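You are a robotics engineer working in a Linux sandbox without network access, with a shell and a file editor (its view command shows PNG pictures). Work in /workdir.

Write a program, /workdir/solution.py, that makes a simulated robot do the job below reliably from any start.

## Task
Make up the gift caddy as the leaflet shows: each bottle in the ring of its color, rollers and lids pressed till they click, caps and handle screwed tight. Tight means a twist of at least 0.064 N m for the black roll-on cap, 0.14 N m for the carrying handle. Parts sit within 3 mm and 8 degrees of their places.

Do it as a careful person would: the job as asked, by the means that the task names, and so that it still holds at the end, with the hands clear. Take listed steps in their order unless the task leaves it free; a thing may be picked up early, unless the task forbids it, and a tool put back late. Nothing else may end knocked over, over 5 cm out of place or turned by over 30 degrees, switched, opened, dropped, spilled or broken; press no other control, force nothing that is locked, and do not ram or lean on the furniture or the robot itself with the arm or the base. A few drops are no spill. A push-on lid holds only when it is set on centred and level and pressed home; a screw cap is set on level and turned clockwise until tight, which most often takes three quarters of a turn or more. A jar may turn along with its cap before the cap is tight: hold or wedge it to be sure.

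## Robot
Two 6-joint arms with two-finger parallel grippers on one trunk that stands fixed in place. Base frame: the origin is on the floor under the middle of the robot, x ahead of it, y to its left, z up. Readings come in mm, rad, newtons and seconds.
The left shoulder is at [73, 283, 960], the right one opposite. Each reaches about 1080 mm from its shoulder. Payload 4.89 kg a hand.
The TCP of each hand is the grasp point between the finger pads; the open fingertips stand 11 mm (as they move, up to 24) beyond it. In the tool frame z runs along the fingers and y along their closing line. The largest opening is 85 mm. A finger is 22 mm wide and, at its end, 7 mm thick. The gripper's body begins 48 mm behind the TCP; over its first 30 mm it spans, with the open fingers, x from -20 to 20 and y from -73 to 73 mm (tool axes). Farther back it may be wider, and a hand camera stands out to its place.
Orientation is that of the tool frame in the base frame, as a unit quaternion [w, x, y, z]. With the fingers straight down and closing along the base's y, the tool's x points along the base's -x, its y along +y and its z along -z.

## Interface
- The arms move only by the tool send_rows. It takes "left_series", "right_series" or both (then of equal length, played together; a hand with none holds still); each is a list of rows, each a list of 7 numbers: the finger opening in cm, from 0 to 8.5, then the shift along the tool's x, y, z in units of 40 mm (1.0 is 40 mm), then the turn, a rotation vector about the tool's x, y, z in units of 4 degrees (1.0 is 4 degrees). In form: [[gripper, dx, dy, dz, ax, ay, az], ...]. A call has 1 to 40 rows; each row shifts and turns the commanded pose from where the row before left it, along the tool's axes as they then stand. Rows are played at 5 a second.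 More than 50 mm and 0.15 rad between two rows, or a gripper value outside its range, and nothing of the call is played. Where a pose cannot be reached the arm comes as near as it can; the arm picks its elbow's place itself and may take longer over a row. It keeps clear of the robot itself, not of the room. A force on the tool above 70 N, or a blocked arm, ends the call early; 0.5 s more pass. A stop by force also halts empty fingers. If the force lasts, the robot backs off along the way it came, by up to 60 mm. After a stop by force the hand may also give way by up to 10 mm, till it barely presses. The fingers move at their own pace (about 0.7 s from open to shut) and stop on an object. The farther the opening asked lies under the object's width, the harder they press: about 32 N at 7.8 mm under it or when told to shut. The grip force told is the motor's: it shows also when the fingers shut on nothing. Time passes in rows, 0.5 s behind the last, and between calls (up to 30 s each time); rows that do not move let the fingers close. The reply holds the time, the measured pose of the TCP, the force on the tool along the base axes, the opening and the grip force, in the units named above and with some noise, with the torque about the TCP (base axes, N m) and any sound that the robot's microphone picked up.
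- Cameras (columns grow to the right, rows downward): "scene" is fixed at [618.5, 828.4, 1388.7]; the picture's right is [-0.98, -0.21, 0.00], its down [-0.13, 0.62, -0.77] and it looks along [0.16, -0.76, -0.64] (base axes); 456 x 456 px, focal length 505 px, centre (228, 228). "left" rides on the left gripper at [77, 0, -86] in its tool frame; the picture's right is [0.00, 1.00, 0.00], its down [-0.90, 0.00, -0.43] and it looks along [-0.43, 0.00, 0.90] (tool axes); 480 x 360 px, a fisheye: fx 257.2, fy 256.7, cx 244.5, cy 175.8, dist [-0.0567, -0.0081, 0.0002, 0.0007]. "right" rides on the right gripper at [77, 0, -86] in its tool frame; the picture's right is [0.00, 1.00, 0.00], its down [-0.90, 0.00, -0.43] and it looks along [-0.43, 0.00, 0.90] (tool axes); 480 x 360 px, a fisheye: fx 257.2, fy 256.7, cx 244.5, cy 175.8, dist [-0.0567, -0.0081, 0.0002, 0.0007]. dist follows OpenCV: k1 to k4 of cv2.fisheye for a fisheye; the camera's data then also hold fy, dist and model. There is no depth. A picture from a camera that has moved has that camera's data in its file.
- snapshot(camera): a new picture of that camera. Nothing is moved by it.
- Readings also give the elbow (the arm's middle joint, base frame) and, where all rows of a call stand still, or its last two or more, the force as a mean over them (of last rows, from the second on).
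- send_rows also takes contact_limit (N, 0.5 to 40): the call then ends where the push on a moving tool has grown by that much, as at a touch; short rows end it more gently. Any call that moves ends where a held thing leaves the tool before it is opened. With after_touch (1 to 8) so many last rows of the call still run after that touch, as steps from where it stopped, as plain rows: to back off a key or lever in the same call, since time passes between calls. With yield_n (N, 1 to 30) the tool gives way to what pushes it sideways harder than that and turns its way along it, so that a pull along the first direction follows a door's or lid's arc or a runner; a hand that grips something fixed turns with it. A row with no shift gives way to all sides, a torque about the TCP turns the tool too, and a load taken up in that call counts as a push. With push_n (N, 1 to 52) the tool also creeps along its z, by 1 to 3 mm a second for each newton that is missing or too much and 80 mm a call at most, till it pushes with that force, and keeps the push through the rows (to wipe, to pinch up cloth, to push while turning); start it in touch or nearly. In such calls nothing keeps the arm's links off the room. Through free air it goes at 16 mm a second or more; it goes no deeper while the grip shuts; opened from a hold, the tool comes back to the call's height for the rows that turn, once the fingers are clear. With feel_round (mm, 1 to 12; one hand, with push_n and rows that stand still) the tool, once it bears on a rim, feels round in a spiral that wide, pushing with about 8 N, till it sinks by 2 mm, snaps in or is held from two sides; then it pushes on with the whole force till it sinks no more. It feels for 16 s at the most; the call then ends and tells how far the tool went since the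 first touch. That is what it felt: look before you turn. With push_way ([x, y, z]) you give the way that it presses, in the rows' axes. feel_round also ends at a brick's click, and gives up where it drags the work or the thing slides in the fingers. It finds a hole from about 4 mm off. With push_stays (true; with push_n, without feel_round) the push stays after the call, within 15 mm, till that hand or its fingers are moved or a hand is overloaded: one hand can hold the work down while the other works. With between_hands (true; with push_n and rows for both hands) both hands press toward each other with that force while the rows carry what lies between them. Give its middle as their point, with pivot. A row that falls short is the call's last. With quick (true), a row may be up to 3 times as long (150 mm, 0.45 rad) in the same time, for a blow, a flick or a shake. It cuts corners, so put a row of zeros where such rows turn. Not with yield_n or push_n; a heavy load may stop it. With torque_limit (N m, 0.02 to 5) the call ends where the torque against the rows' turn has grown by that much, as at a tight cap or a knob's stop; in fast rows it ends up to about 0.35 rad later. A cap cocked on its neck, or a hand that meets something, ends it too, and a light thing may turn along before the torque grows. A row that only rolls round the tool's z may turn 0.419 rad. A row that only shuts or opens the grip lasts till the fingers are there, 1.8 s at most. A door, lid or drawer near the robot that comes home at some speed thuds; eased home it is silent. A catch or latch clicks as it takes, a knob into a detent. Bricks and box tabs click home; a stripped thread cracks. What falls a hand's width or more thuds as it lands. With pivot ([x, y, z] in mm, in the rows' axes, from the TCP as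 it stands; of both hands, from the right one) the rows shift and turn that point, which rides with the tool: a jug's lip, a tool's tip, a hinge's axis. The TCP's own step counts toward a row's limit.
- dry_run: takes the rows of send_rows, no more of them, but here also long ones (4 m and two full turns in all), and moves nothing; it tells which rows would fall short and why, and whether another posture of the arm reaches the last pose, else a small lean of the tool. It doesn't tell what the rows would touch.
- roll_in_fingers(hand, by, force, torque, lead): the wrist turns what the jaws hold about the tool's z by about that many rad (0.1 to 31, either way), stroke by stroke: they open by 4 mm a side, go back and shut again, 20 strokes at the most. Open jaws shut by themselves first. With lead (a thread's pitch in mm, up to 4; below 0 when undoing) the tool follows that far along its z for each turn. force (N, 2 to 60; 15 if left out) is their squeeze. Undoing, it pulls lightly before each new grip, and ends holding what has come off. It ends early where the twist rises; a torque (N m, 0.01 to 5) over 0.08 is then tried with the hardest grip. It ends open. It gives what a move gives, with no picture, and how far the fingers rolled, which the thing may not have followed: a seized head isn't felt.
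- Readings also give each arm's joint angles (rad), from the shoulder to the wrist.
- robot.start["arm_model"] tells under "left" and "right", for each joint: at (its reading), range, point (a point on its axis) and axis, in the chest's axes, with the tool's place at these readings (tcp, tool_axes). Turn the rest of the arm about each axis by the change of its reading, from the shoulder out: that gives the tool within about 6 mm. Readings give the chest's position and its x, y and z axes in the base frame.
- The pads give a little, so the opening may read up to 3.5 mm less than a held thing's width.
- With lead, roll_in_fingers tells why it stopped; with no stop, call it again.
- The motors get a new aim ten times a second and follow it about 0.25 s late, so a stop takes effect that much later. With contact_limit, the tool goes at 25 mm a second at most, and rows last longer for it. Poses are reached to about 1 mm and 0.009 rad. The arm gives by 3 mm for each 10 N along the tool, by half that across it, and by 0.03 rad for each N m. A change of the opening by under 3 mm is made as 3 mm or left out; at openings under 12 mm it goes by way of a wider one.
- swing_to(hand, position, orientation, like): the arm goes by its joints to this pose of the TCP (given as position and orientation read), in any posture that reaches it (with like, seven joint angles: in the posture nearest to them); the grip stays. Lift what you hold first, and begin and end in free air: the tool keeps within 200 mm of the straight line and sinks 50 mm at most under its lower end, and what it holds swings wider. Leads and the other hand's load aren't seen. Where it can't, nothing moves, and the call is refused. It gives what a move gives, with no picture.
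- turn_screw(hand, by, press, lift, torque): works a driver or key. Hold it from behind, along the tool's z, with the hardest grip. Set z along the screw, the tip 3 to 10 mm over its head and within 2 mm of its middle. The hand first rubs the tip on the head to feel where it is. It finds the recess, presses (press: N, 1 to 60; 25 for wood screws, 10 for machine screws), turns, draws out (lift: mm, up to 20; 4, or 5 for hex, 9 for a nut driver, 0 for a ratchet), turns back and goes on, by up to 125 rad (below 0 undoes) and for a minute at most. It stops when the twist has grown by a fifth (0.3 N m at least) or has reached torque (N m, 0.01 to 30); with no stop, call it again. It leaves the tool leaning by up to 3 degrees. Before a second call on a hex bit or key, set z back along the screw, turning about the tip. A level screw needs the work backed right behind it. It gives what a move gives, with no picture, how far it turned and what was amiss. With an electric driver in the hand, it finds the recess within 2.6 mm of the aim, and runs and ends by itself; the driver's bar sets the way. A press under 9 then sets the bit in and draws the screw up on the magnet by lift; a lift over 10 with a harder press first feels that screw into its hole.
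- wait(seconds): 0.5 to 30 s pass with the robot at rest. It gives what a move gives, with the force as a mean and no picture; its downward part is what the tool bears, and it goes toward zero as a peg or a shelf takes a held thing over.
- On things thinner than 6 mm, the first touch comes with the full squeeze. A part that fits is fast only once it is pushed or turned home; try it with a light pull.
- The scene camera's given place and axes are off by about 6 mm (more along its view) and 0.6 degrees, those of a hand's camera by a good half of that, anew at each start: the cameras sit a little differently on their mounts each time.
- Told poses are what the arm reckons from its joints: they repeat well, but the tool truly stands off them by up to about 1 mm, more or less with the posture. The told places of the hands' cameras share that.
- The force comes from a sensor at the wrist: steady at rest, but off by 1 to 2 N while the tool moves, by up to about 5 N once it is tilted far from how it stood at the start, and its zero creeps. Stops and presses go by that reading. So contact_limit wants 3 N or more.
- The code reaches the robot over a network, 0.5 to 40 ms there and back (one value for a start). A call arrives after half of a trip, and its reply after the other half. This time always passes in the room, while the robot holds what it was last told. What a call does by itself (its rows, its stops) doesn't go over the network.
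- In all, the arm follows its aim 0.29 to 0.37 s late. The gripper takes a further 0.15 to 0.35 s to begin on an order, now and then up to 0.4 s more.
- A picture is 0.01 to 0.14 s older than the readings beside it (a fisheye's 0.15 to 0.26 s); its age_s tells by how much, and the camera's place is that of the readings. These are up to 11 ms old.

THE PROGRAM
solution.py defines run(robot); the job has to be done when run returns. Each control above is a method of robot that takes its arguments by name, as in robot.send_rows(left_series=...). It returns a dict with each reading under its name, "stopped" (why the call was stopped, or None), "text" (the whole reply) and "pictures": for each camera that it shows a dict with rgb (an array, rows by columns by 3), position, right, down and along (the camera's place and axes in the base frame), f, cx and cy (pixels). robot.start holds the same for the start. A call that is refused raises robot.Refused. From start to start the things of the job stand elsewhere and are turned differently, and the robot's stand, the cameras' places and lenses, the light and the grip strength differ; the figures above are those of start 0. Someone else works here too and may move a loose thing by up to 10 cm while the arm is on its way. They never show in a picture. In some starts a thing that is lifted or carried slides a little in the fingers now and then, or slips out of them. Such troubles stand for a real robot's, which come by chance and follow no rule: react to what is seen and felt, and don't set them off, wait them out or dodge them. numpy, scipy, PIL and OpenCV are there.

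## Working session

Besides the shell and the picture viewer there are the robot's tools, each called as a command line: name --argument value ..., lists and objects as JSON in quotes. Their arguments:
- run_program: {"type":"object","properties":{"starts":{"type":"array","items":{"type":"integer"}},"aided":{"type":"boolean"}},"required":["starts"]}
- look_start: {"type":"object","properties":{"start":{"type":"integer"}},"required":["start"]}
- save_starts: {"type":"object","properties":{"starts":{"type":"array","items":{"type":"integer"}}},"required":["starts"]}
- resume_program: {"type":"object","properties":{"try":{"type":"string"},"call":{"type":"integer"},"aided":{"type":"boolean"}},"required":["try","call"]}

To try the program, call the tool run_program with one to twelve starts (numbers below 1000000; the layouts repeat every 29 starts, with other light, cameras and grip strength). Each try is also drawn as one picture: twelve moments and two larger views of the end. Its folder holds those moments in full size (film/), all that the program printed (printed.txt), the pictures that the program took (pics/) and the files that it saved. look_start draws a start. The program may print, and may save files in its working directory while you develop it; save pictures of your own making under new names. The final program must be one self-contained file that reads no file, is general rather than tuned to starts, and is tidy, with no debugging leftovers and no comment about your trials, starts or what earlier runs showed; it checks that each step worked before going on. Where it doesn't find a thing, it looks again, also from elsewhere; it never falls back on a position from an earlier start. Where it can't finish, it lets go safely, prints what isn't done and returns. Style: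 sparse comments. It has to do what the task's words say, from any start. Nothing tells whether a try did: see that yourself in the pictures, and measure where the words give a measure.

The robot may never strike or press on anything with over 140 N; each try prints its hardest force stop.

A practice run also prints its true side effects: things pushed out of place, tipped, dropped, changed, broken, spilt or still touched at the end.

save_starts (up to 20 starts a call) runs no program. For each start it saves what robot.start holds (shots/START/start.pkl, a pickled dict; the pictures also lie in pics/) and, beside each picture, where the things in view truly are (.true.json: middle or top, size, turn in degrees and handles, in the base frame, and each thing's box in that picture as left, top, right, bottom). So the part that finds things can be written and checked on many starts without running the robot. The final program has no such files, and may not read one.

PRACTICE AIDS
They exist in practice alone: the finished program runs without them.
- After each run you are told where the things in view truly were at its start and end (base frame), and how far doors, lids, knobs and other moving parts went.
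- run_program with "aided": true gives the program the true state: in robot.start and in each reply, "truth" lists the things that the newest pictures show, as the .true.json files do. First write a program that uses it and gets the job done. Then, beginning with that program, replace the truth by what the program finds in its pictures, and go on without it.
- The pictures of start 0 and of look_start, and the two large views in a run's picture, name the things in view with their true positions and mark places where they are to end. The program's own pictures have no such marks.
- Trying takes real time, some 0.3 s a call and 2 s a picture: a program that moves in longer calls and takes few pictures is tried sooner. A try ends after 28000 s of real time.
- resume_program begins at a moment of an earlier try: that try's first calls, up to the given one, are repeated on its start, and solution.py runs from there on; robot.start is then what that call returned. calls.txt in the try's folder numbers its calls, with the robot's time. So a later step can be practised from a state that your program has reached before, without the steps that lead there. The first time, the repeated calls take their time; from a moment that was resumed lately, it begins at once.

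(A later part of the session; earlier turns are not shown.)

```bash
            sinks = 1.2 + (plan.first - angles) * thread.pitch / (2 * np.pi)
            if not hand.play([*map(pose, angles, sinks)], torque_limit=thread.notice):
                return plan.last, False
            nearest = np.argmin([norm(turn_of(pose(angle)[1] @ hand.R.T)) for angle in angles])
            angle, twists = angles[nearest], []
            while angle > plan.last and len(twists) < 12:
                angle -= thread.step
                hand.move(*pose(angle, sinks[nearest] + 1.5), rest=2)
                twists.append(hand.reading("torque")[2] - zero)
                if twists[-1] > thread.tight or min(twists[-3:]) > 0.8 * thread.tight and len(twists) > 3:
                    return angle, True
            return angle, False

        try:
            if hold:
                self.travel(holder, hold.p - hold.R[:, 2] * STANDOFF, hold.R, hold.opening, [(hold.p, hold.R)])
                self.approach(holder, hold.p, hold.R, hold.opening, hold.R[:, 2] * STANDOFF)
                holder.busy = True
                holder.grip(HOLDS[0].width - SQUEEZE)
                if not holder.holds():
                    raise Trouble("the fingers missed the bottle")
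            elif gap(hand.body(*map(pose, np.linspace(plan.first, plan.last, 12))), holder.body()) < TRAVEL_ROOM:
                self.park(holder)
            self.approach(hand, *pose(plan.first), width + STROKE_PLAY, -UP * HOVER)
            tight = False
            while not tight and self.turned[site] < thread.most:
                angle, tight = stroke()
                self.turned[site] += plan.first - angle
                hand.grip(width + STROKE_PLAY)
                sunk = scene.seated[site][2] - (plan.first - angle) * thread.pitch / (2 * np.pi)
                scene.seated[site][2] = max(sunk, SEATS[site.kind].home)
                if not tight:
                    hand.play([*map(pose, np.linspace(angle, plan.first, 2 + int((plan.first - angle) / 0.3)))], quick=True)
                    hand.sync()
                    hand.settle(*pose(plan.first))
        finally:
            for each, opening in ((hand, width + STROKE_PLAY), (holder, hold and hold.opening)):
                if opening and each.holds():
                    each.grip(opening)
            holder.busy = False
        hand.move(hand.p + UP * HOVER, step=10, rest=2)
        hand.sync()
        if hold:
            self.let_go(holder, hold.opening)
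        else:
            self.look_at(holder, scene.seat(site).middle, sights(30, *np.arange(12) * np.pi / 6), (190, 230),
                         others=hand.body())
        self.confirm(site, [hand.look(), holder.look()], SEATS[site.kind].home)
        if not tight:
            self.turned[site] = thread.most / 2
            raise Trouble(f"the {site.kind} does not get tight")
        self.done.add(site)

    def advance(self, site):
        if site not in self.scene.seated:
            self.bring(site)
        elif site.kind in PRESSED:
            self.press(site)
        elif site.kind in THREADS:
            self.screw(site)
        else:
            self.done.add(site)

    def recover(self, trouble):
        print(f"{trouble}; trying again")
        for hand in self.hands:
            with suppress(Trouble):
                self.withdraw(hand)
        if "caddy is not" in str(trouble):
            with suppress(Trouble):
                self.regain_caddy()

    def next_site(self, kind):
        """Of the open sites of a kind, one that is begun, or else one whose part can go straight there."""
        sites = [site for site in SITES if site.kind == kind and site not in self.done]
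        loads = [hand.load for hand in self.hands if hand.load]
        for site in sites:
            if site in self.scene.seated or any(self.suits(load, site) for load in loads):
                return site
        return next((site for site in sites for part in self.scene.loose if kind == "bottle" and self.suits(part, site)
                     and self.direct(part, site, self.scene.solids(part), 4)), sites[0]) if sites else None

    def work(self):
        for attempt in range(3):
            try:
                self.survey(attempt * 0.7)
                break
            except Trouble as trouble:
                self.recover(trouble)
        else:
            return
        for kind in PARTS:
            steps = 0
            while site := self.next_site(kind):
                steps += 1
                if steps > 4 * COUNT[kind] + 2 * TRIES:
                    return
                try:
                    self.advance(site)
                except Trouble as trouble:
                    self.recover(trouble)

    def finish(self):
        """Puts down what is still held, takes the hands clear and tells what is not done."""
        for hand in self.hands:
            with suppress(Trouble):
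                if hand.load:
                    self.put_down(hand, None)
        for hand in self.hands * 2:
            with suppress(Trouble):
                self.park(hand)
        missing = [title(site) for site in SITES if site not in self.done]
        print("Not done: " + ", ".join(missing) if missing else "The caddy is made up.")


def run(robot):
    job = Job(robot)
    try:
        job.work()
    finally:
        job.finish()
E
python - <<'E'
s=open('/workdir/src/a_geom.py').read()
s=s.replace('from functools import lru_cache\n','from contextlib import suppress\nfrom functools import lru_cache\n')
open('/workdir/src/a_geom.py','w').write(s)
s=open('/workdir/src/d_plan.py').read()
s=s.replace('''def presses(kind):''','''# How a seated bottle is held while its cap is turned.
HOLDS = [Grasp(UP * height - downward(0, lean)[:, 2] * (fingertip(26) - 10), downward(0, lean), 26, 0)
         for lean in rad([62, 68, 74, 80]) for height in (34, 44)]


def presses(kind):''')
open('/workdir/src/d_plan.py','w').write(s)
s=open('/workdir/src/c_vision.py').read()
s=s.replace('''def convolve(''','''def unpack(text):
    """The net's layers. Each is stored as its shape, a scale and a bias for each output, and one byte a weight."""
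    data, layers = io.BytesIO(lzma.decompress(base64.b85decode("".join(text.split())))), []
    while head := data.read(4):
        inputs, outputs = map(int, np.frombuffer(head, "<u2"))
        scale, bias = np.frombuffer(data.read(8 * outputs), "<f4").reshape(2, outputs)
        layers.append((np.frombuffer(data.read(inputs * outputs), "i1").reshape(inputs, outputs) * scale, bias))
    return layers


def convolve(''')
open('/workdir/src/c_vision.py','w').write(s)
s=open('/workdir/src/a_geom.py').read()
s=s.replace('import itertools\n','import io\nimport itertools\n')
open('/workdir/src/a_geom.py','w').write(s)
E
cat > build.py <<'E'
import sys,glob,pickle,lzma,base64,numpy as np
net=pickle.load(open(sys.argv[1],'rb')); raw=b''
for W,b in net:
    sc=(np.abs(W).max(0)/127+1e-12).astype('<f4'); raw+=np.array(W.shape,'<u2').tobytes()+sc.tobytes()+b.astype('<f4').tobytes()+np.rint(W/sc).astype('i1').tobytes()
t=base64.b85encode(lzma.compress(raw,preset=9)).decode()
src='\n\n'.join(open(f).read() for f in sorted(glob.glob('/workdir/src/[a-y]_*.py')))
src+='\n\n# The weights of the net in segment().\nWEIGHTS = """\n'+'\n'.join(t[i:i+120] for i in range(0,len(t),120))+'\n"""\n'
for extra in sys.argv[2:]: src+='\n'+(open(extra).read() if extra.endswith('.py') else extra)+'\n'
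open('/workdir/solution.py','w').write(src); print(len(src))
E
cat > dev/harness.py <<'E'
# ---- development harness
import pickle,time,traceback,sys
BLIND=False; UPTO=None
LOG=[]; JOB=[None]; T0=time.time()
def say(*a): print('%6.1f'%JOB[0].link.readings['t'],*[np.round(x,2).tolist() if isinstance(x,(np.ndarray,np.floating)) else x for x in a],flush=True)
_uid=itertools.count()
def dumpthing(t):
    if t is None: return None
    if not hasattr(t,'uid'): t.uid=next(_uid)
    return (t.kind,t.p.copy(),t.R.copy(),t.colour,t.uid)
def model():
    j=JOB[0]; s=j.scene
    return dict(caddy=dumpthing(s.caddy),boards=[*map(dumpthing,s.boards)],leaflet=dumpthing(s.leaflet),loose=[*map(dumpthing,s.loose)],seated={tuple(k):v.copy() for k,v in s.seated.items()},
        loads={h.name:dumpthing(h.load) for h in j.hands},mounts={h.name:(h.mount.p.copy(),h.mount.R.copy()) for h in j.hands},done=[tuple(k) for k in j.done],bounds=s.bounds.copy())
def event(what,**k): LOG.append(dict(event=what,t=JOB[0].link.readings['t'],model=model(),state={k:v for k,v in JOB[0].link.readings.items() if k not in('pictures','text','truth')},**k))
def _look(self):
    st={k:v for k,v in self.link.readings.items() if k not in('pictures','text','truth')}
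    r=self.link.call('snapshot',camera=self.name); pic=r['pictures'][self.name]; d=dict(pic); d.pop('rgb')
    tag=[f.name for f in traceback.extract_stack()[:-1] if f.name in('survey','find','fetch','pick','insert','confirm','press','screw','regain_caddy','put_down','audit')]
    LOG.append(dict(d,event='look',hand=self.name,tag=tag[-1] if tag else '',n=r.get('taken'),t=st['t'],state=st,model=model(),truth=r.get('truth')))
    return self.view(pic)
Hand.look=_look
def wrap(cls,name,before=None,after=None):
    old=getattr(cls,name)
    def new(self,*a,**k):
        b=before(self,*a,**k) if before else None
        r=old(self,*a,**k)
        if after: after(self,b,r,*a,**k)
        return r
    setattr(cls,name,new)
def lean_of(R): return round(float(np.degrees(np.arccos(np.clip(-R[2,2],-1,1)))))
wrap(Job,'advance',lambda s,site:say('--',title(site),site.at,'real %.0f cpu %.0f'%(time.time()-T0,time.process_time())))
wrap(Job,'pick',lambda s,h,part,p,R,w:(say('pick',h.name,part.kind,np.round(part.middle,1),part.axis,'lean',lean_of(R),'open',h.opening),event('pick',hand=h.name,part=dumpthing(part))),lambda s,b,r,h,*a:say(' got',h.width))
wrap(Job,'let_go',lambda s,h,o:event('let_go',hand=h.name))
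wrap(Job,'put_down',None,lambda s,b,r,h,site:say('put down',np.round(list(s.scene.loose)[-1].middle),list(s.scene.loose)[-1].axis))
wrap(Job,'recover',lambda s,t:(say('TROUBLE',t),event('trouble',text=str(t))))
wrap(Job,'survey',None,lambda s,b,r,*a:(say('survey',s.scene.caddy.p,{k:sum(p.kind==k for p in s.scene.loose) for k in PARTS},[(b.kind,np.round(b.p[:2])) for b in s.scene.boards],s.scene.leaflet and np.round(s.scene.leaflet.p),'wall',s.scene.bounds['p'][1,1]+s.scene.bounds['half'][1,1],[h.mount.p.round(1) for h in s.hands]),event('survey')))
wrap(Job,'read_load',lambda s,h,v:h.load,lambda s,b,r,h,v:(say(' load dp',h.load.p-b.p,'da %.1f'%np.degrees(np.arccos(np.clip(h.load.axis@b.axis,-1,1))),'agree %.2f'%agreement(h.carried(),[v])),event('read_load',hand=h.name)))
wrap(Job,'gauge',lambda s,h,site,v:(h.load,s.scene.seat(site).p),lambda s,b,r,h,site,v:(say(' gauge dp',h.load.p-b[0].p,'target',(r-b[1])[:2],'agree',np.array([agreement(t,[u]) for t in(h.carried(),s.scene.caddy) for u in v])),event('gauge',hand=h.name,site=tuple(site),wmount=(v[1].mount.p,v[1].mount.R))))
_call=Link.call
def call(self,control,**k):
    r=_call(self,control,**k); self.n=getattr(self,'n',0)+1
    if control!='snapshot':
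        h=[h for h in HANDS if h+'_series' in k][0]; f=sys._getframe(1); names=[]
        while f: names.append(f.f_code.co_name); f=f.f_back
        fine=any(n in names for n in('press','stroke')) and 'travel' not in names and 'settle' not in names or names[2]=='insert' and 'contact_limit' in k
        if r['stopped'] or r.get('heard') or fine: say('   #%d'%self.n,names[2],h[0],r[h+'_position'],'F',r.get(h+'_mean force',r[h+'_force']),'Tz',r[h+'_torque'][2],'w',r[h+'_gripper_width'],r.get('heard') or '',(r['stopped'] or '')[:70])
    return r
Link.call=call
def run(robot):
    if BLIND:
        Job.read_load=lambda s,h,v:event('read_load',hand=h.name); Job.confirm=lambda s,*a:None
        def gauge(s,h,site,v):
            s.scene.track_caddy(v); event('gauge',hand=h.name,site=tuple(site)); return s.scene.seat(site).p*[1,1,0]
        Job.gauge=gauge
    job=JOB[0]=Job(robot)
    if UPTO:
        old=job.next_site; job.next_site=lambda kind:old(kind) if kind in UPTO else None
    try:
        try: job.work()
        except Exception: traceback.print_exc(file=sys.stdout)
        job.finish()
    finally:
        event('end'); pickle.dump(LOG,open('log.pkl','wb')); say('real %.0f cpu %.0f'%(time.time()-T0,time.process_time()))
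E
python build.py dev/net2.pkl dev/harness.py "BLIND=True" && python -c "import solution"
```

```text
235841
```

```bash
cd /workdir && wc -l src/*.py dev/harness.py build.py && cat src/a_geom.py src/b_things.py
```

```text
  165 src/a_geom.py
  106 src/b_things.py
  325 src/c_vision.py
  277 src/d_plan.py
  132 src/e_robot.py
  189 src/f_scene.py
  614 src/g_job.py
   64 dev/harness.py
    9 build.py
 1881 total
"""Makes up the gift caddy: bottles, rollers, caps, pots, lids, dipper, handle.

Lengths are in mm, angles in rad. Every part is a solid of revolution, and its pose is
its foot (the middle of its lower end) and its axis.
"""
import base64
import io
import itertools
import lzma
from collections import namedtuple
from contextlib import suppress
from functools import lru_cache

import cv2
import numpy as np
from scipy.linalg import block_diag
from scipy.spatial.distance import cdist
from scipy.spatial.transform import Rotation

UP = np.array([0.0, 0.0, 1.0])
HANDS = ("left", "right")
SIDE = {"left": 1, "right": -1}
OTHER = {"left": "right", "right": "left"}
rad = np.radians


class Trouble(Exception):
    """A step did not work; the job looks again and goes on."""


def norm(v):
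    return np.linalg.norm(v, axis=-1)


def unit(v):
    v = np.asarray(v, float)
    return v / (norm(v)[..., None] + 1e-12)


def dot(a, b):
    return (a * b).sum(-1)


def turn(vector):
    return Rotation.from_rotvec(vector).as_matrix()


def turn_of(matrix):
    return Rotation.from_matrix(matrix).as_rotvec()


def heading(yaw):
    return np.stack([np.cos(yaw), np.sin(yaw), np.zeros_like(yaw)], -1)


def across(axis):
    """Two unit vectors square to the axis; the first is level."""
    first = unit(np.cross(UP, axis)) if abs(axis[2]) < 0.999 else unit(np.cross(axis, [1.0, 0, 0]))
    return first, np.cross(axis, first)


def downward(yaw=0.0, pitch=0.0):
    """Fingers down, then pitched forward, then turned about the vertical."""
    return turn(UP * yaw) @ turn([0, -pitch, 0]) @ np.diag([-1.0, 1, -1])


# ---------------------------------------------------------------- the robot's body

UPPER_ARM, FOREARM, WRIST_LINK, WRIST_OFFSET, TOOL_LENGTH = 425.0, 392.0, 100.0, 134.0, 242.0
JOINT_LOW = np.array([-2.9, -1.6, 0.16, -1.05, 0.2, -2.98])
JOINT_HIGH = np.array([2.9, 1.88, 2.75, 4.65, 2.9, 2.98])
CAMERA_AT = np.array([77.0, 0.0, -86.0])
CAMERA_LEAN = rad(25.6)
PAD_LENGTH, PAD_HALF_WIDTH = 37.5, 11.0
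BODY_BALLS = 9


def fingertip(opening):
    """How far the fingertips stand beyond the TCP."""
    return np.sqrt(57.5 ** 2 - (opening / 2 - 5.7) ** 2) - 32.8


@lru_cache(256)
def hand_balls(opening):
    """Balls (x, y, z, radius) in the tool frame that cover the hand."""
    half, tip = opening / 2, fingertip(opening)
    finger = [(x, half + y, tip - t, 1.0) for x in (-10, 0, 10) for y in (1, 6) for t in (1, 7, 15, 25, 36)]
    finger += [(x * w, half + y, tip - t, r) for x in (-1, 1)
               for w, y, t, r in ((4, 9.5, 9, 4), (4, 11, 18, 6), (4, 14, 28, 8), (8, 11, 44, 9), (5, 22, 40, 7))]
    swing = 0.58 - np.arcsin((half - 5.7) / 57.5)
    knuckle = np.array([30.6 + 32.5 * np.cos(swing), -83.3 + 32.5 * np.sin(swing)])
    for f in (0, 0.33, 0.67, 1):
        y, z = knuckle * f + np.array([half + 25, tip - 50]) * (1 - f)
        finger += [(x, y, z, 9.5) for x in (-6, 6)]
    finger += [(x, half / 2 + 10, tip / 2 - 60, 9) for x in (-11, 11)]
    finger += [(0, 10, -62, 17), (0, 26, -80, 19), (0, 44, -82, 10)]
    finger += [(-47, 7, z, 15) for z in (-92, -108)]
    body = [(0, 0, z, 45) for z in (-122, -142, -165, -190, -215)] + [(0, 0, -242, 49), (0, 0, -260, 49)]
    body += [(55, 0, -113, 14), (80, 0, -99, 23)]
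    finger = np.array(finger)
    return np.vstack([finger, finger * [1, -1, 1, 1], body])


def carry(balls, p, R):
    """Balls given in the tool frame, at one or many poses."""
    centres = np.asarray(p)[..., None, :] + balls[:, :3] @ np.swapaxes(R, -1, -2)
    return np.concatenate([centres, np.broadcast_to(balls[:, 3:], centres.shape[:-1] + (1,))], -1)


def gap(balls, others):
    return (cdist(balls[:, :3], others[:, :3]) - balls[:, 3:] - others[:, 3]).min()


class Arm:
    def __init__(self, start, hand):
        self.side = SIDE[hand]
        self.base = np.add(start["arm_model"][hand]["point"][0], np.round(start["chest position"]))

    def joints(self, p, R):
        """Joint angles for tool poses, and how far inside the joints' ranges they lie."""
        s, z = self.side, R[..., 2]
        wrist = p - TOOL_LENGTH * z - self.base
        out = np.sqrt(np.maximum(norm(wrist[..., :2]) ** 2 - WRIST_OFFSET ** 2, 1))
        pan = np.arctan2(wrist[..., 1], wrist[..., 0]) + s * np.arctan2(WRIST_OFFSET, out)
        ahead, aside = heading(pan), heading(pan + np.pi / 2)
        link = unit(np.cross(z, aside))
        dip = np.arctan2(-link[..., 2], dot(link, ahead))
        a, b = out - WRIST_LINK * np.cos(dip), wrist[..., 2] + WRIST_LINK * np.sin(dip)
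        bend = (a * a + b * b - UPPER_ARM ** 2 - FOREARM ** 2) / (2 * UPPER_ARM * FOREARM)
        elbow = np.arccos(np.clip(bend, -1, 1))
        lift = np.arctan2(a, b) - np.arctan2(FOREARM * np.sin(elbow), UPPER_ARM + FOREARM * np.cos(elbow))
        q = np.stack([-s * pan, lift, elbow, (lift + elbow - dip + 1.3) % (2 * np.pi) - 1.3,
                      np.arccos(np.clip(-s * dot(z, aside), -1, 1)),
                      s * np.arctan2(dot(np.cross(link, R[..., 0]), z), -dot(link, R[..., 0]))], -1)
        camera = p + R @ hand_balls(0)[-1, :3]
        forearm = self.balls(q)[..., 3:-3, :]
        free = (norm(forearm[..., :3] - camera[..., None, :]) - forearm[..., 3]).min(-1) - hand_balls(0)[-1, 3]
        return q, np.minimum(np.minimum(q - JOINT_LOW, JOINT_HIGH - q).min(-1), free / 100)

    def _chain(self, q):
        ahead, aside = heading(-self.side * q[..., 0]), heading(np.pi / 2 - self.side * q[..., 0])

        def along(angle):
            return np.sin(angle)[..., None] * ahead + np.cos(angle)[..., None] * UP

        elbow = self.base + UPPER_ARM * along(q[..., 1])
        end = elbow + FOREARM * along(q[..., 1] + q[..., 2])
        return elbow, end, along(q[..., 1] + q[..., 2] - q[..., 3] + np.pi / 2), -self.side * aside

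    def pose(self, q):
        _, end, link, inward = self._chain(q)
        z = np.sin(q[..., 4:5]) * self.side * np.cross(link, inward) + np.cos(q[..., 4:5]) * inward
        x = self.side * np.sin(q[..., 5:]) * np.cross(z, link) - np.cos(q[..., 5:]) * link
        p = end + WRIST_OFFSET * inward + WRIST_LINK * link + TOOL_LENGTH * z
        return p, np.stack([x, np.cross(z, x), z], -1)

    def balls(self, q):
        elbow, end, link, inward = self._chain(q)
        balls = [(end + inward * WRIST_OFFSET + link * t, 49) for t in (-15, 15, 50)]
        balls += [(end + inward * t, 49) for t in (-20, 20, 60, 95)]
        balls += [(end + (elbow - end) * t + inward * 7, 51) for t in np.arange(0.1, 0.95, 0.1)]
        balls += [(elbow + inward * t, 67) for t in (0, 70, 140)]
        return np.stack([np.concatenate([c, np.full(c.shape[:-1] + (1,), r)], -1) for c, r in balls], -2)


# ---------------------------------------------------------------- the things

TABLE = 740.0
COLOURS = ("lavender", "green", "rose", "citrus")
PARTS = ("bottle", "roller", "cap", "pot", "lid", "dipper", "handle")
CHANNELS = PARTS + ("robot", "caddy", "stand", "board", "leaflet", "table", "face", "hollow") + COLOURS

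# The convex sections of each part, as (height, radius) pairs.
PROFILES = {
    "bottle": [[(0, 13), (57, 13), (62, 8)], [(62, 8), (74, 8)]],
    "roller": [[(0, 5.8), (8, 5.8)], [(8, 8), (17.5, 8), (21, 3.6), (22, 1.5)]],
    "cap": [[(0, 12.7), (31, 12.7)]],
    "pot": [[(0, 22), (35, 22)]],
    "lid": [[(0, 24.5), (12, 24.5)]],
    "dipper": [[(0, 4.6), (62, 4.6)], [(62, 6), (63.5, 11), (84.5, 11), (89, 3)]],
    "handle": [[(0, 3.9), (10, 3.9)], [(10, 8.5), (14, 8.5), (17, 6)], [(17, 6), (112, 6)],
               [(112, 7), (118, 15), (131, 15), (135, 10)]],
}
LENGTH = {kind: sections[-1][-1][0] for kind, sections in PROFILES.items()}
RADIUS = {kind: max(r for section in sections for _, r in section) for kind, sections in PROFILES.items()}

CADDY_SIZE, BOARD_SIZE = (115, 78, 24.8), (120, 114, 10)
RINGS = [(x, 46) for x in (-84, -28, 28, 84)]
WELLS = [(x, -46) for x in (-72, 0, 72)]
DIPPER_HOLE, INSERT = (92, -3), (0, 0)
HOLES = [(at, 13.55) for at in RINGS] + [(at, 22.5) for at in WELLS] + [(DIPPER_HOLE, 5), (INSERT, 4)]
# The stands on the two boards: place, radius and height.
STANDS = {
    "bottle board": [((x, y), r, h) for x, r, h in ((-75, 11, 12), (78, 17.5, 6)) for y in (-84, -28, 28, 84)],
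    "pot board": [((85, 50), 12.5, 28), ((85, -50), 13, 20)],
}
LEAFLET = [(0, 0), (141, 266), (190, 0)]
LEAFLET_HALF_WIDTH = 210

# What the net marks in one channel: a union of convex pieces. A flat one shows from the side it faces.
Patch = namedtuple("Patch", "channel pieces facing inner")


def patch(channel, pieces, facing=0):
    pieces = [np.array(piece, float) for piece in pieces]
    mixes = [np.random.default_rng(0).dirichlet(np.full(len(piece), 2.0 / len(piece)), 12) for piece in pieces]
    return Patch(channel, pieces, facing, np.vstack([mix @ piece for mix, piece in zip(mixes, pieces)]))


def lathe(section, at=(0, 0)):
    spokes = heading(np.arange(24) * np.pi / 12) * 1.005
    return np.vstack([spokes * radius + [*at, height] for height, radius in section])


def block(x, y, *heights):
    return list(itertools.product((-x, x), (-y, y), heights))


def disc(channel, height, radius, facing=1):
    return patch(channel, [lathe([(height, radius)])], facing)


SHAPES = {kind: [patch(kind, map(lathe, sections))] for kind, sections in PROFILES.items()}
SHAPES["bottle"] += [patch("colour", [lathe([(19.5, 13), (53, 13)])]), disc("face", 74, 8)]
SHAPES["roller"] += [patch("face", [lathe([(18.5, 5), (21, 3.6), (22, 1.5)])], 1), disc("hollow", 0, 5.8, -1)]
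SHAPES["cap"] += [disc("face", 31, 12.7), disc("hollow", 0, 10, -1)]
SHAPES["pot"] += [disc("hollow", 35, 20)]
SHAPES["lid"] += [disc("face", 12, 24.5), disc("hollow", 0, 22.5, -1)]
SHAPES["caddy"] = [
    patch("caddy", [block(*CADDY_SIZE, 0)]), patch("face", [block(*CADDY_SIZE)], 1),
    patch("colour", [lathe([(CADDY_SIZE[2], 19.5)], at) for at in RINGS], 1),
    patch("hollow", [lathe([(CADDY_SIZE[2], radius)], at) for at, radius in HOLES], 1)]
SHAPES.update({name: [
    patch("board", [block(*BOARD_SIZE, 0)]),
    patch("stand", [lathe([(BOARD_SIZE[2], r), (BOARD_SIZE[2] + h, r)], at) for at, r, h in stands])]
    for name, stands in STANDS.items()})
SHAPES["leaflet"] = [patch("leaflet", [[(x, y * LEAFLET_HALF_WIDTH, z) for x, z in LEAFLET for y in (-1, 1)]])]
SHAPES["pad"] = [patch("face", [block(PAD_HALF_WIDTH, PAD_LENGTH / 2, 0)], 1)]


def upright(axis):
    return np.column_stack([*across(axis), axis])


class Thing:
    def __init__(self, kind, p, R, colour=None, hidden_below=0.0):
        self.kind, self.p, self.R = kind, np.array(p, float), R
        self.colour, self.hidden_below = colour, hidden_below

    def moved(self, p, R):
        return Thing(self.kind, p, R, self.colour)

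    def at(self, local):
        return self.p + np.asarray(local, float) @ self.R.T

    def local(self, points):
        return (points - self.p) @ self.R

    @property
    def axis(self):
        return self.R[:, 2]

    @property
    def middle(self):
        return self.p + self.axis * LENGTH.get(self.kind, 0) / 2


def pads(p, R, opening):
    """The inner faces of the two finger pads."""
    return [Thing("pad", p + R @ [0, side * opening / 2, fingertip(opening) - PAD_LENGTH / 2],
                  R @ turn([side * np.pi / 2, 0, 0])) for side in (-1, 1)]
```

```bash
cd /workdir && cat src/c_vision.py
```

```text
# ---------------------------------------------------------------- seeing

PIXEL = 1 / 257


def unpack(text):
    """The net's layers. Each is stored as its shape, a scale and a bias for each output, and one byte a weight."""
    data, layers = io.BytesIO(lzma.decompress(base64.b85decode("".join(text.split())))), []
    while head := data.read(4):
        inputs, outputs = map(int, np.frombuffer(head, "<u2"))
        scale, bias = np.frombuffer(data.read(8 * outputs), "<f4").reshape(2, outputs)
        layers.append((np.frombuffer(data.read(inputs * outputs), "i1").reshape(inputs, outputs) * scale, bias))
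    return layers


def convolve(x, weights, bias):
    if len(weights) == x.shape[2]:
        return x @ weights + bias
    rows, columns, _ = x.shape
    x = np.pad(x, ((1, 1), (1, 1), (0, 0)))
    x = np.concatenate([x[i:i + rows, j:j + columns] for i in range(3) for j in range(3)], 2)
    return (x.reshape(rows * columns, -1) @ weights + bias).reshape(rows, columns, -1)


def segment(rgb, net):
    """A small U-Net: for each channel, the share of each 2 x 2 pixels that shows it, from 0 to 255."""
    layers = iter(net)

    def layer(x):
        return convolve(x, *next(layers))

    def refine(x):
        x = np.maximum(x, 0)
        return x + np.maximum(layer(x), 0)

    rows, columns, _ = rgb.shape
    x = np.pad(rgb, ((0, -rows % 32), (0, -columns % 32), (0, 0))).astype(np.float32) / 64 - 2
    levels = []
    for _ in range(5):
        x = refine(layer(np.concatenate([x[i::2, j::2] for i in (0, 1) for j in (0, 1)], 2)))
        levels.append(x)
    for skipped in levels[-2::-1]:
        x = refine(skipped + layer(x).repeat(2, 0).repeat(2, 1))
    shares = 255 / (1 + np.exp(-np.clip(layer(x)[:rows // 2, :columns // 2], -20, 20)))
    return {name: np.rint(shares[..., i]).astype(np.uint8) for i, name in enumerate(CHANNELS)}


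class View:
    """A picture of a hand's camera. The mount is the camera's true pose, seen from its told one."""

    def __init__(self, picture, mount, maps):
        self.mount, self.maps = mount, maps
        axes = np.column_stack([picture[name] for name in ("right", "down", "along")])
        self.told = np.array(picture["position"], float), Rotation.from_matrix(axes).as_matrix()
        self.focal, self.centre = np.array([picture["f"], picture["fy"]]), np.array([picture["cx"], picture["cy"]])
        self.bend = np.r_[picture["dist"][::-1], 1]
        if maps:
            maps["colour"] = self.either(COLOURS)
            maps["cover"] = self.either(PARTS + ("robot",))

    def either(self, channels):
        return np.minimum(sum(self.maps[name].astype(int) for name in channels), 255).astype(np.uint8)

    @property
    def eye(self):
        return self.told[0] + self.told[1] @ self.mount.p

    @property
    def axes(self):
        return self.told[1] @ self.mount.R

    def pixels(self, points):
        seen = (points - self.eye) @ self.axes
        off = np.hypot(seen[..., 0], seen[..., 1]) + 1e-9
        angle = np.minimum(np.arctan2(off, seen[..., 2]), 1.6)
        return seen[..., :2] * (angle * np.polyval(self.bend, angle ** 2) / off)[..., None] * self.focal + self.centre

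    def rays(self, pixels):
        flat = (np.asarray(pixels, float) - self.centre) / self.focal
        angle = off = norm(flat)[..., None] + 1e-9
        for _ in range(8):
            angle = off / np.polyval(self.bend, np.minimum(angle, 1.5) ** 2)
        return np.concatenate([flat * np.sin(angle) / off, np.cos(angle)], -1) @ self.axes.T

    def read(self, points, *channels):
        """The channels' shares at these points. What lies off the picture counts as covered."""
        at = (self.pixels(points) / 2 - 0.25).astype(np.float32).reshape(-1, points.shape[-2], 2)
        return [cv2.remap(self.maps[name], at, None, cv2.INTER_LINEAR, borderValue=255 * (name == "cover"))
                .reshape(points.shape[:-1]) / 255 for name in channels]


def shows(patch, p, R, eye):
    """Whether the patch, at one or many poses, faces the eye well enough."""
    sight = unit(eye - p - R @ patch.inner.mean(0))
    return patch.facing * dot(sight, R[..., 2]) > 0.25 * abs(patch.facing) - 1e-9


def outline(thing, patch, eye):
    """Points on the patch's outline as the eye sees it, with the outward normals there."""
    hulls = []
    for piece in patch.pieces:
        corners = thing.at(piece) - eye
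        seen = corners @ upright(unit(corners.mean(0)))
        if seen[:, 2].min() > 5:
            order = cv2.convexHull((seen[:, :2] / seen[:, 2:]).astype(np.float32), returnPoints=False)[:, 0]
            corners = corners[np.r_[order, order[0]]]
            hulls.append((corners, unit(np.cross(corners[1:], corners[:-1]))))
    points, normals = [np.zeros((0, 3))], [np.zeros((0, 3))]
    for corners, sides in hulls:
        run = np.r_[0, np.cumsum(norm(np.diff(unit(corners), axis=0)))]
        count = int(np.clip(run[-1] / PIXEL / 3, 10, 80))
        at = np.interp((np.arange(count) + 0.5) / count * run[-1], run, np.arange(len(run)))
        side = at.astype(int)
        spots = corners[side] + (at - side)[:, None] * (corners[side + 1] - corners[side])
        free = spots[:, 2] + eye[2] > thing.hidden_below
        for _, others in hulls:
            if others is not sides:
                free &= ((spots + 0.5 * sides[side]) @ others.T).max(1) > 0
        points.append(spots[free] + eye)
        normals.append(sides[side][free])
    return np.vstack(points), np.vstack(normals)


Edges = namedtuple("Edges", "points normals miss pixel found hidden")


def edges(thing, view, reach):
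    """For each outline point, how many pixels farther out the picture's edge lies."""
    steps, rows = np.arange(-reach - 2, reach + 3), []
    for part in SHAPES[thing.kind]:
        points, normals = outline(thing, part, view.eye) if shows(part, thing.p, thing.R, view.eye) else ((), ())
        if not len(points):
            continue
        pixel = norm(points - view.eye) * PIXEL
        lines = points[:, None] + (normals * pixel[:, None])[:, None] * steps[:, None]
        share, cover, own = view.read(lines, part.channel, "cover", SHAPES[thing.kind][0].channel)
        if thing.kind in PARTS:
            cover = cover - own
        elif thing.kind == "pad":
            cover = cover - view.read(lines, "robot")[0]
        falls = (share[:, 1:-2] >= 0.5) & (share[:, 2:-1] < 0.5)
        i, j = np.arange(len(points)), 1 + np.where(falls, abs(steps[1:-2] + 0.5), np.inf).argmin(1)
        found = falls.any(1)
        miss = steps[j] + (share[i, j] - 0.5) / np.maximum(share[i, j] - share[i, j + 1], 0.01)
        hidden = np.where(found, cover[i, j + 2], cover[:, reach + 2]) > 0.5
        rows.append((points, normals, np.where(found, miss, reach), pixel, found, hidden))
    return Edges(*map(np.concatenate, zip(*rows))) if rows else None


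def slack(shift, tilt, spin=None):
    """How firmly a pose is known: its spread in mm and rad, as weights."""
    spread = np.r_[np.broadcast_to(shift, 3), tilt, tilt, tilt if spin is None else spin]
    return np.diag(spread ** -2.0)


LOOSE = slack(30, 1.0)
ON_TABLE = slack((50, 50, 0.7), 1e-4, 1.0)
FIXED = slack(1e-3, 1e-5)
MOUNT = slack((4, 4, 7), 0.008)


def adjust(priors, pairs, reaches):
    """Moves things and mounts till the outlines of the (thing, view) pairs lie on the edges.

    The priors tell what may move, and how firmly it is held to its present pose.
    """
    slot = {thing: np.arange(6) + 6 * i for i, thing in enumerate(priors)}
    first = {thing: (thing.middle, thing.R) for thing in priors}
    for reach in reaches:
        normal = block_diag(*priors.values())
        pull = normal @ np.concatenate([np.r_[middle - thing.middle, turn_of(R @ thing.R.T)]
                                        for thing, (middle, R) in first.items()])
        for thing, view in pairs:
            seen = edges(thing, view, reach)
            if seen is None:
                continue
            weight = seen.found * np.where(seen.hidden, 0.15, 1) / (1 + (seen.miss / (0.4 * reach)) ** 2) ** 2
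            index, slopes = slot[thing], [seen.normals, np.cross(seen.points - thing.middle, seen.normals)]
            if view.mount in slot:
                index = np.r_[index, slot[view.mount]]
                slopes += [-seen.normals @ view.axes, np.cross(seen.normals, seen.points - view.eye) @ view.axes]
            slopes = np.hstack(slopes) / seen.pixel[:, None]
            normal[np.ix_(index, index)] += slopes.T * weight @ slopes
            pull[index] += slopes.T * weight @ seen.miss
        step = np.linalg.solve(normal, pull)
        for thing in priors:
            change, middle = step[slot[thing]], thing.middle
            thing.R = turn(change[3:]) @ thing.R
            thing.p = thing.p + middle + change[:3] - thing.middle


def fit(thing, views, prior=LOOSE, reaches=(8, 6, 4, 3, 2, 2)):
    adjust({thing: prior}, [(thing, view) for view in views], reaches)
    return thing


def support(thing, view):
    """How many uncovered outline points lie on an edge, and how many there are."""
    seen = edges(thing, view, 3)
    if seen is None:
        return 0.0, 0.0
    good = seen.found / (1 + (seen.miss / 1.5) ** 4)
    return (good * ~seen.hidden).sum(), (~seen.hidden).sum()


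def agreement(thing, views):
    good, count = np.sum([support(thing, view) for view in views], 0)
    return good / (count + 6)


def likeness(kind, p, R, views):
    """A quick score of many poses, by what shows at points inside the thing."""
    total = np.zeros(len(p))
    for part in SHAPES[kind]:
        points = p[:, None] + part.inner @ np.swapaxes(R, 1, 2)
        for view in views:
            share, cover, own = view.read(points, part.channel, "cover", SHAPES[kind][0].channel)
            cover = np.maximum(cover - own * (kind in PARTS), 0)
            total += (2 * share + np.minimum(cover, 1 - share) - 1).mean(1) * shows(part, p, R, view.eye) * (
                1 if part is SHAPES[kind][0] else 0.3)
    return total


def blobs(view, channel, known):
    """The rays through the patches of a channel that the known things do not explain."""
    mask = (view.maps[channel] > 127).astype(np.uint8)
    for thing in known:
        for piece in SHAPES[thing.kind][0].pieces:
            hull = cv2.convexHull(np.rint(view.pixels(thing.at(piece)) / 2).astype(np.int32))
            cv2.fillConvexPoly(mask, hull, 0)
            cv2.polylines(mask, [hull], True, 0, 2)
    _, _, boxes, centres = cv2.connectedComponentsWithStats(mask)
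    return [(box[4], view.rays(centre * 2 + 0.5)) for box, centre in zip(boxes[1:], centres[1:]) if box[4] > 10]


AXES = np.array([upright(heading(yaw) * np.sin(tilt) + UP * np.cos(tilt))
                 for tilt, count in ((0, 1), (20, 6), (62, 12), (90, 24), (125, 8), (180, 1))
                 for tilt in [rad(tilt)] for yaw in np.arange(count) * 2 * np.pi / count])


def flipped(thing):
    return thing.moved(thing.at([0, 0, LENGTH[thing.kind]]), upright(-thing.axis))


def facing(point, views, most=6):
    """The nearest views in which nothing of the robot hides the point."""
    point = np.asarray(point, float)[None]
    clear = [view for view in views if view.read(point, "cover", "robot")[1][0] < 0.5
             and dot(unit(point[0] - view.eye), view.axes[:, 2]) > 0.6
             and (abs(view.pixels(point[0]) - view.centre) < view.centre).all()]
    return sorted(clear, key=lambda view: norm(view.eye - point[0]))[:most]


def merit(thing, views):
    return agreement(thing, views) + likeness(thing.kind, thing.p[None], thing.R[None], views)[0] / len(views) / 2


def part_near(kind, middles, views):
    """The pose that best explains the views among those round the given middles."""
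    middles = np.asarray(middles)
    for spread in (RADIUS[kind] / 2 + LENGTH[kind] / 8, 0):
        R = np.tile(AXES, (len(middles), 1, 1))
        p = middles.repeat(len(AXES), 0) - R[..., 2] * LENGTH[kind] / 2
        score = likeness(kind, p, R, views)
        best = score.argmax()
        steps = np.array(list(itertools.product((-1, 0, 1), (-1, 0, 1), [0])))
        middles = p[best] + R[best, :, 2] * LENGTH[kind] / 2 + steps * spread
    tries = []
    for i in np.argsort(-score):
        if len(tries) < 3 and all(abs(dot(R[i, :, 2], other.axis)) < 0.85 for other in tries):
            tries.append(Thing(kind, p[i], R[i]))
    best = max((fit(thing, views, reaches=(10, 7, 5, 3)) for thing in tries), key=lambda thing: merit(thing, views))
    return max((fit(thing, views) for thing in (best, flipped(best))), key=lambda thing: merit(thing, views))


def overlap(thing, other):
    if thing.kind != other.kind:
        return False
    return norm(thing.middle - other.middle) < max(RADIUS[thing.kind] * 1.2, LENGTH[thing.kind] / 4)


def find_parts(kind, views, known=(), wanted=lambda point: True):
    """All parts of a kind that at least two views agree on, with their merits."""
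    found, tried = {}, []
    while True:
        leads = []
        for view in views:
            for area, ray in blobs(view, kind, [*known, *found]):
                line = view.eye + ray * ((TABLE + np.arange(8, 40 + LENGTH[kind], 7) - view.eye[2]) / ray[2])[:, None]
                if ray[2] < -0.3 and wanted(line[2]) and all(norm(line - point).min() > 8 for point in tried):
                    leads.append((area * min(norm(line[2] - view.eye), 300) ** 2, line))
        if not leads or len(tried) > 40:
            return found
        line = max(leads, key=lambda lead: lead[0])[1]
        tried.append(line[2])
        near = facing(line[2], views)
        if len(near) < 2:
            continue
        thing = part_near(kind, line, near)
        witnesses = sum(good > 0.5 * count > 3 for good, count in (support(thing, view) for view in near))
        if witnesses > 1 and thing.middle[2] > TABLE and not any(overlap(thing, other) for other in [*known, *found]):
            found[thing] = merit(thing, near)


def colour_votes(points, views):
    return sum(np.mean(view.read(points, *COLOURS), 1) for view in views)


def find_flat(kind, views, within):
    """A thing that stands flat on the table, searched for over a box of x and y."""
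    spacing, count = 30, 24
    (x0, x1), (y0, y1) = within
    places = np.array(list(itertools.product(np.arange(x0, x1, spacing), np.arange(y0, y1, spacing), [TABLE])))
    turns = turn(UP * (np.arange(count) * 2 * np.pi / count)[:, None])
    own = SHAPES[kind][0]
    corners = np.vstack(own.pieces)
    probes = np.vstack([corners * [0.8, 0.8, 1], corners * [0.8, 0, 1], corners * [0, 0.8, 1], own.inner])
    score = sum(view.read(places[:, None] + probes * [0.6, 0.6, 1], own.channel)[0].mean(1) for view in views)
    places = places[np.argsort(-score)[:25]]
    p, R = places.repeat(count, 0), np.tile(turns, (len(places), 1, 1))
    score = sum(view.read(p[:, None] + probes @ np.swapaxes(R, 1, 2), own.channel)[0].mean(1) for view in views)
    first = fit(Thing(kind, p[score.argmax()], R[score.argmax()]), views, ON_TABLE, (30, 20, 14, 10))
    tries = [fit(first.moved(first.p, first.R @ quarter), views, ON_TABLE, (20, 14, 10, 6, 4, 3))
             for quarter in turns[::count // 4]]
    return max(tries, key=lambda thing: merit(thing, views))
```

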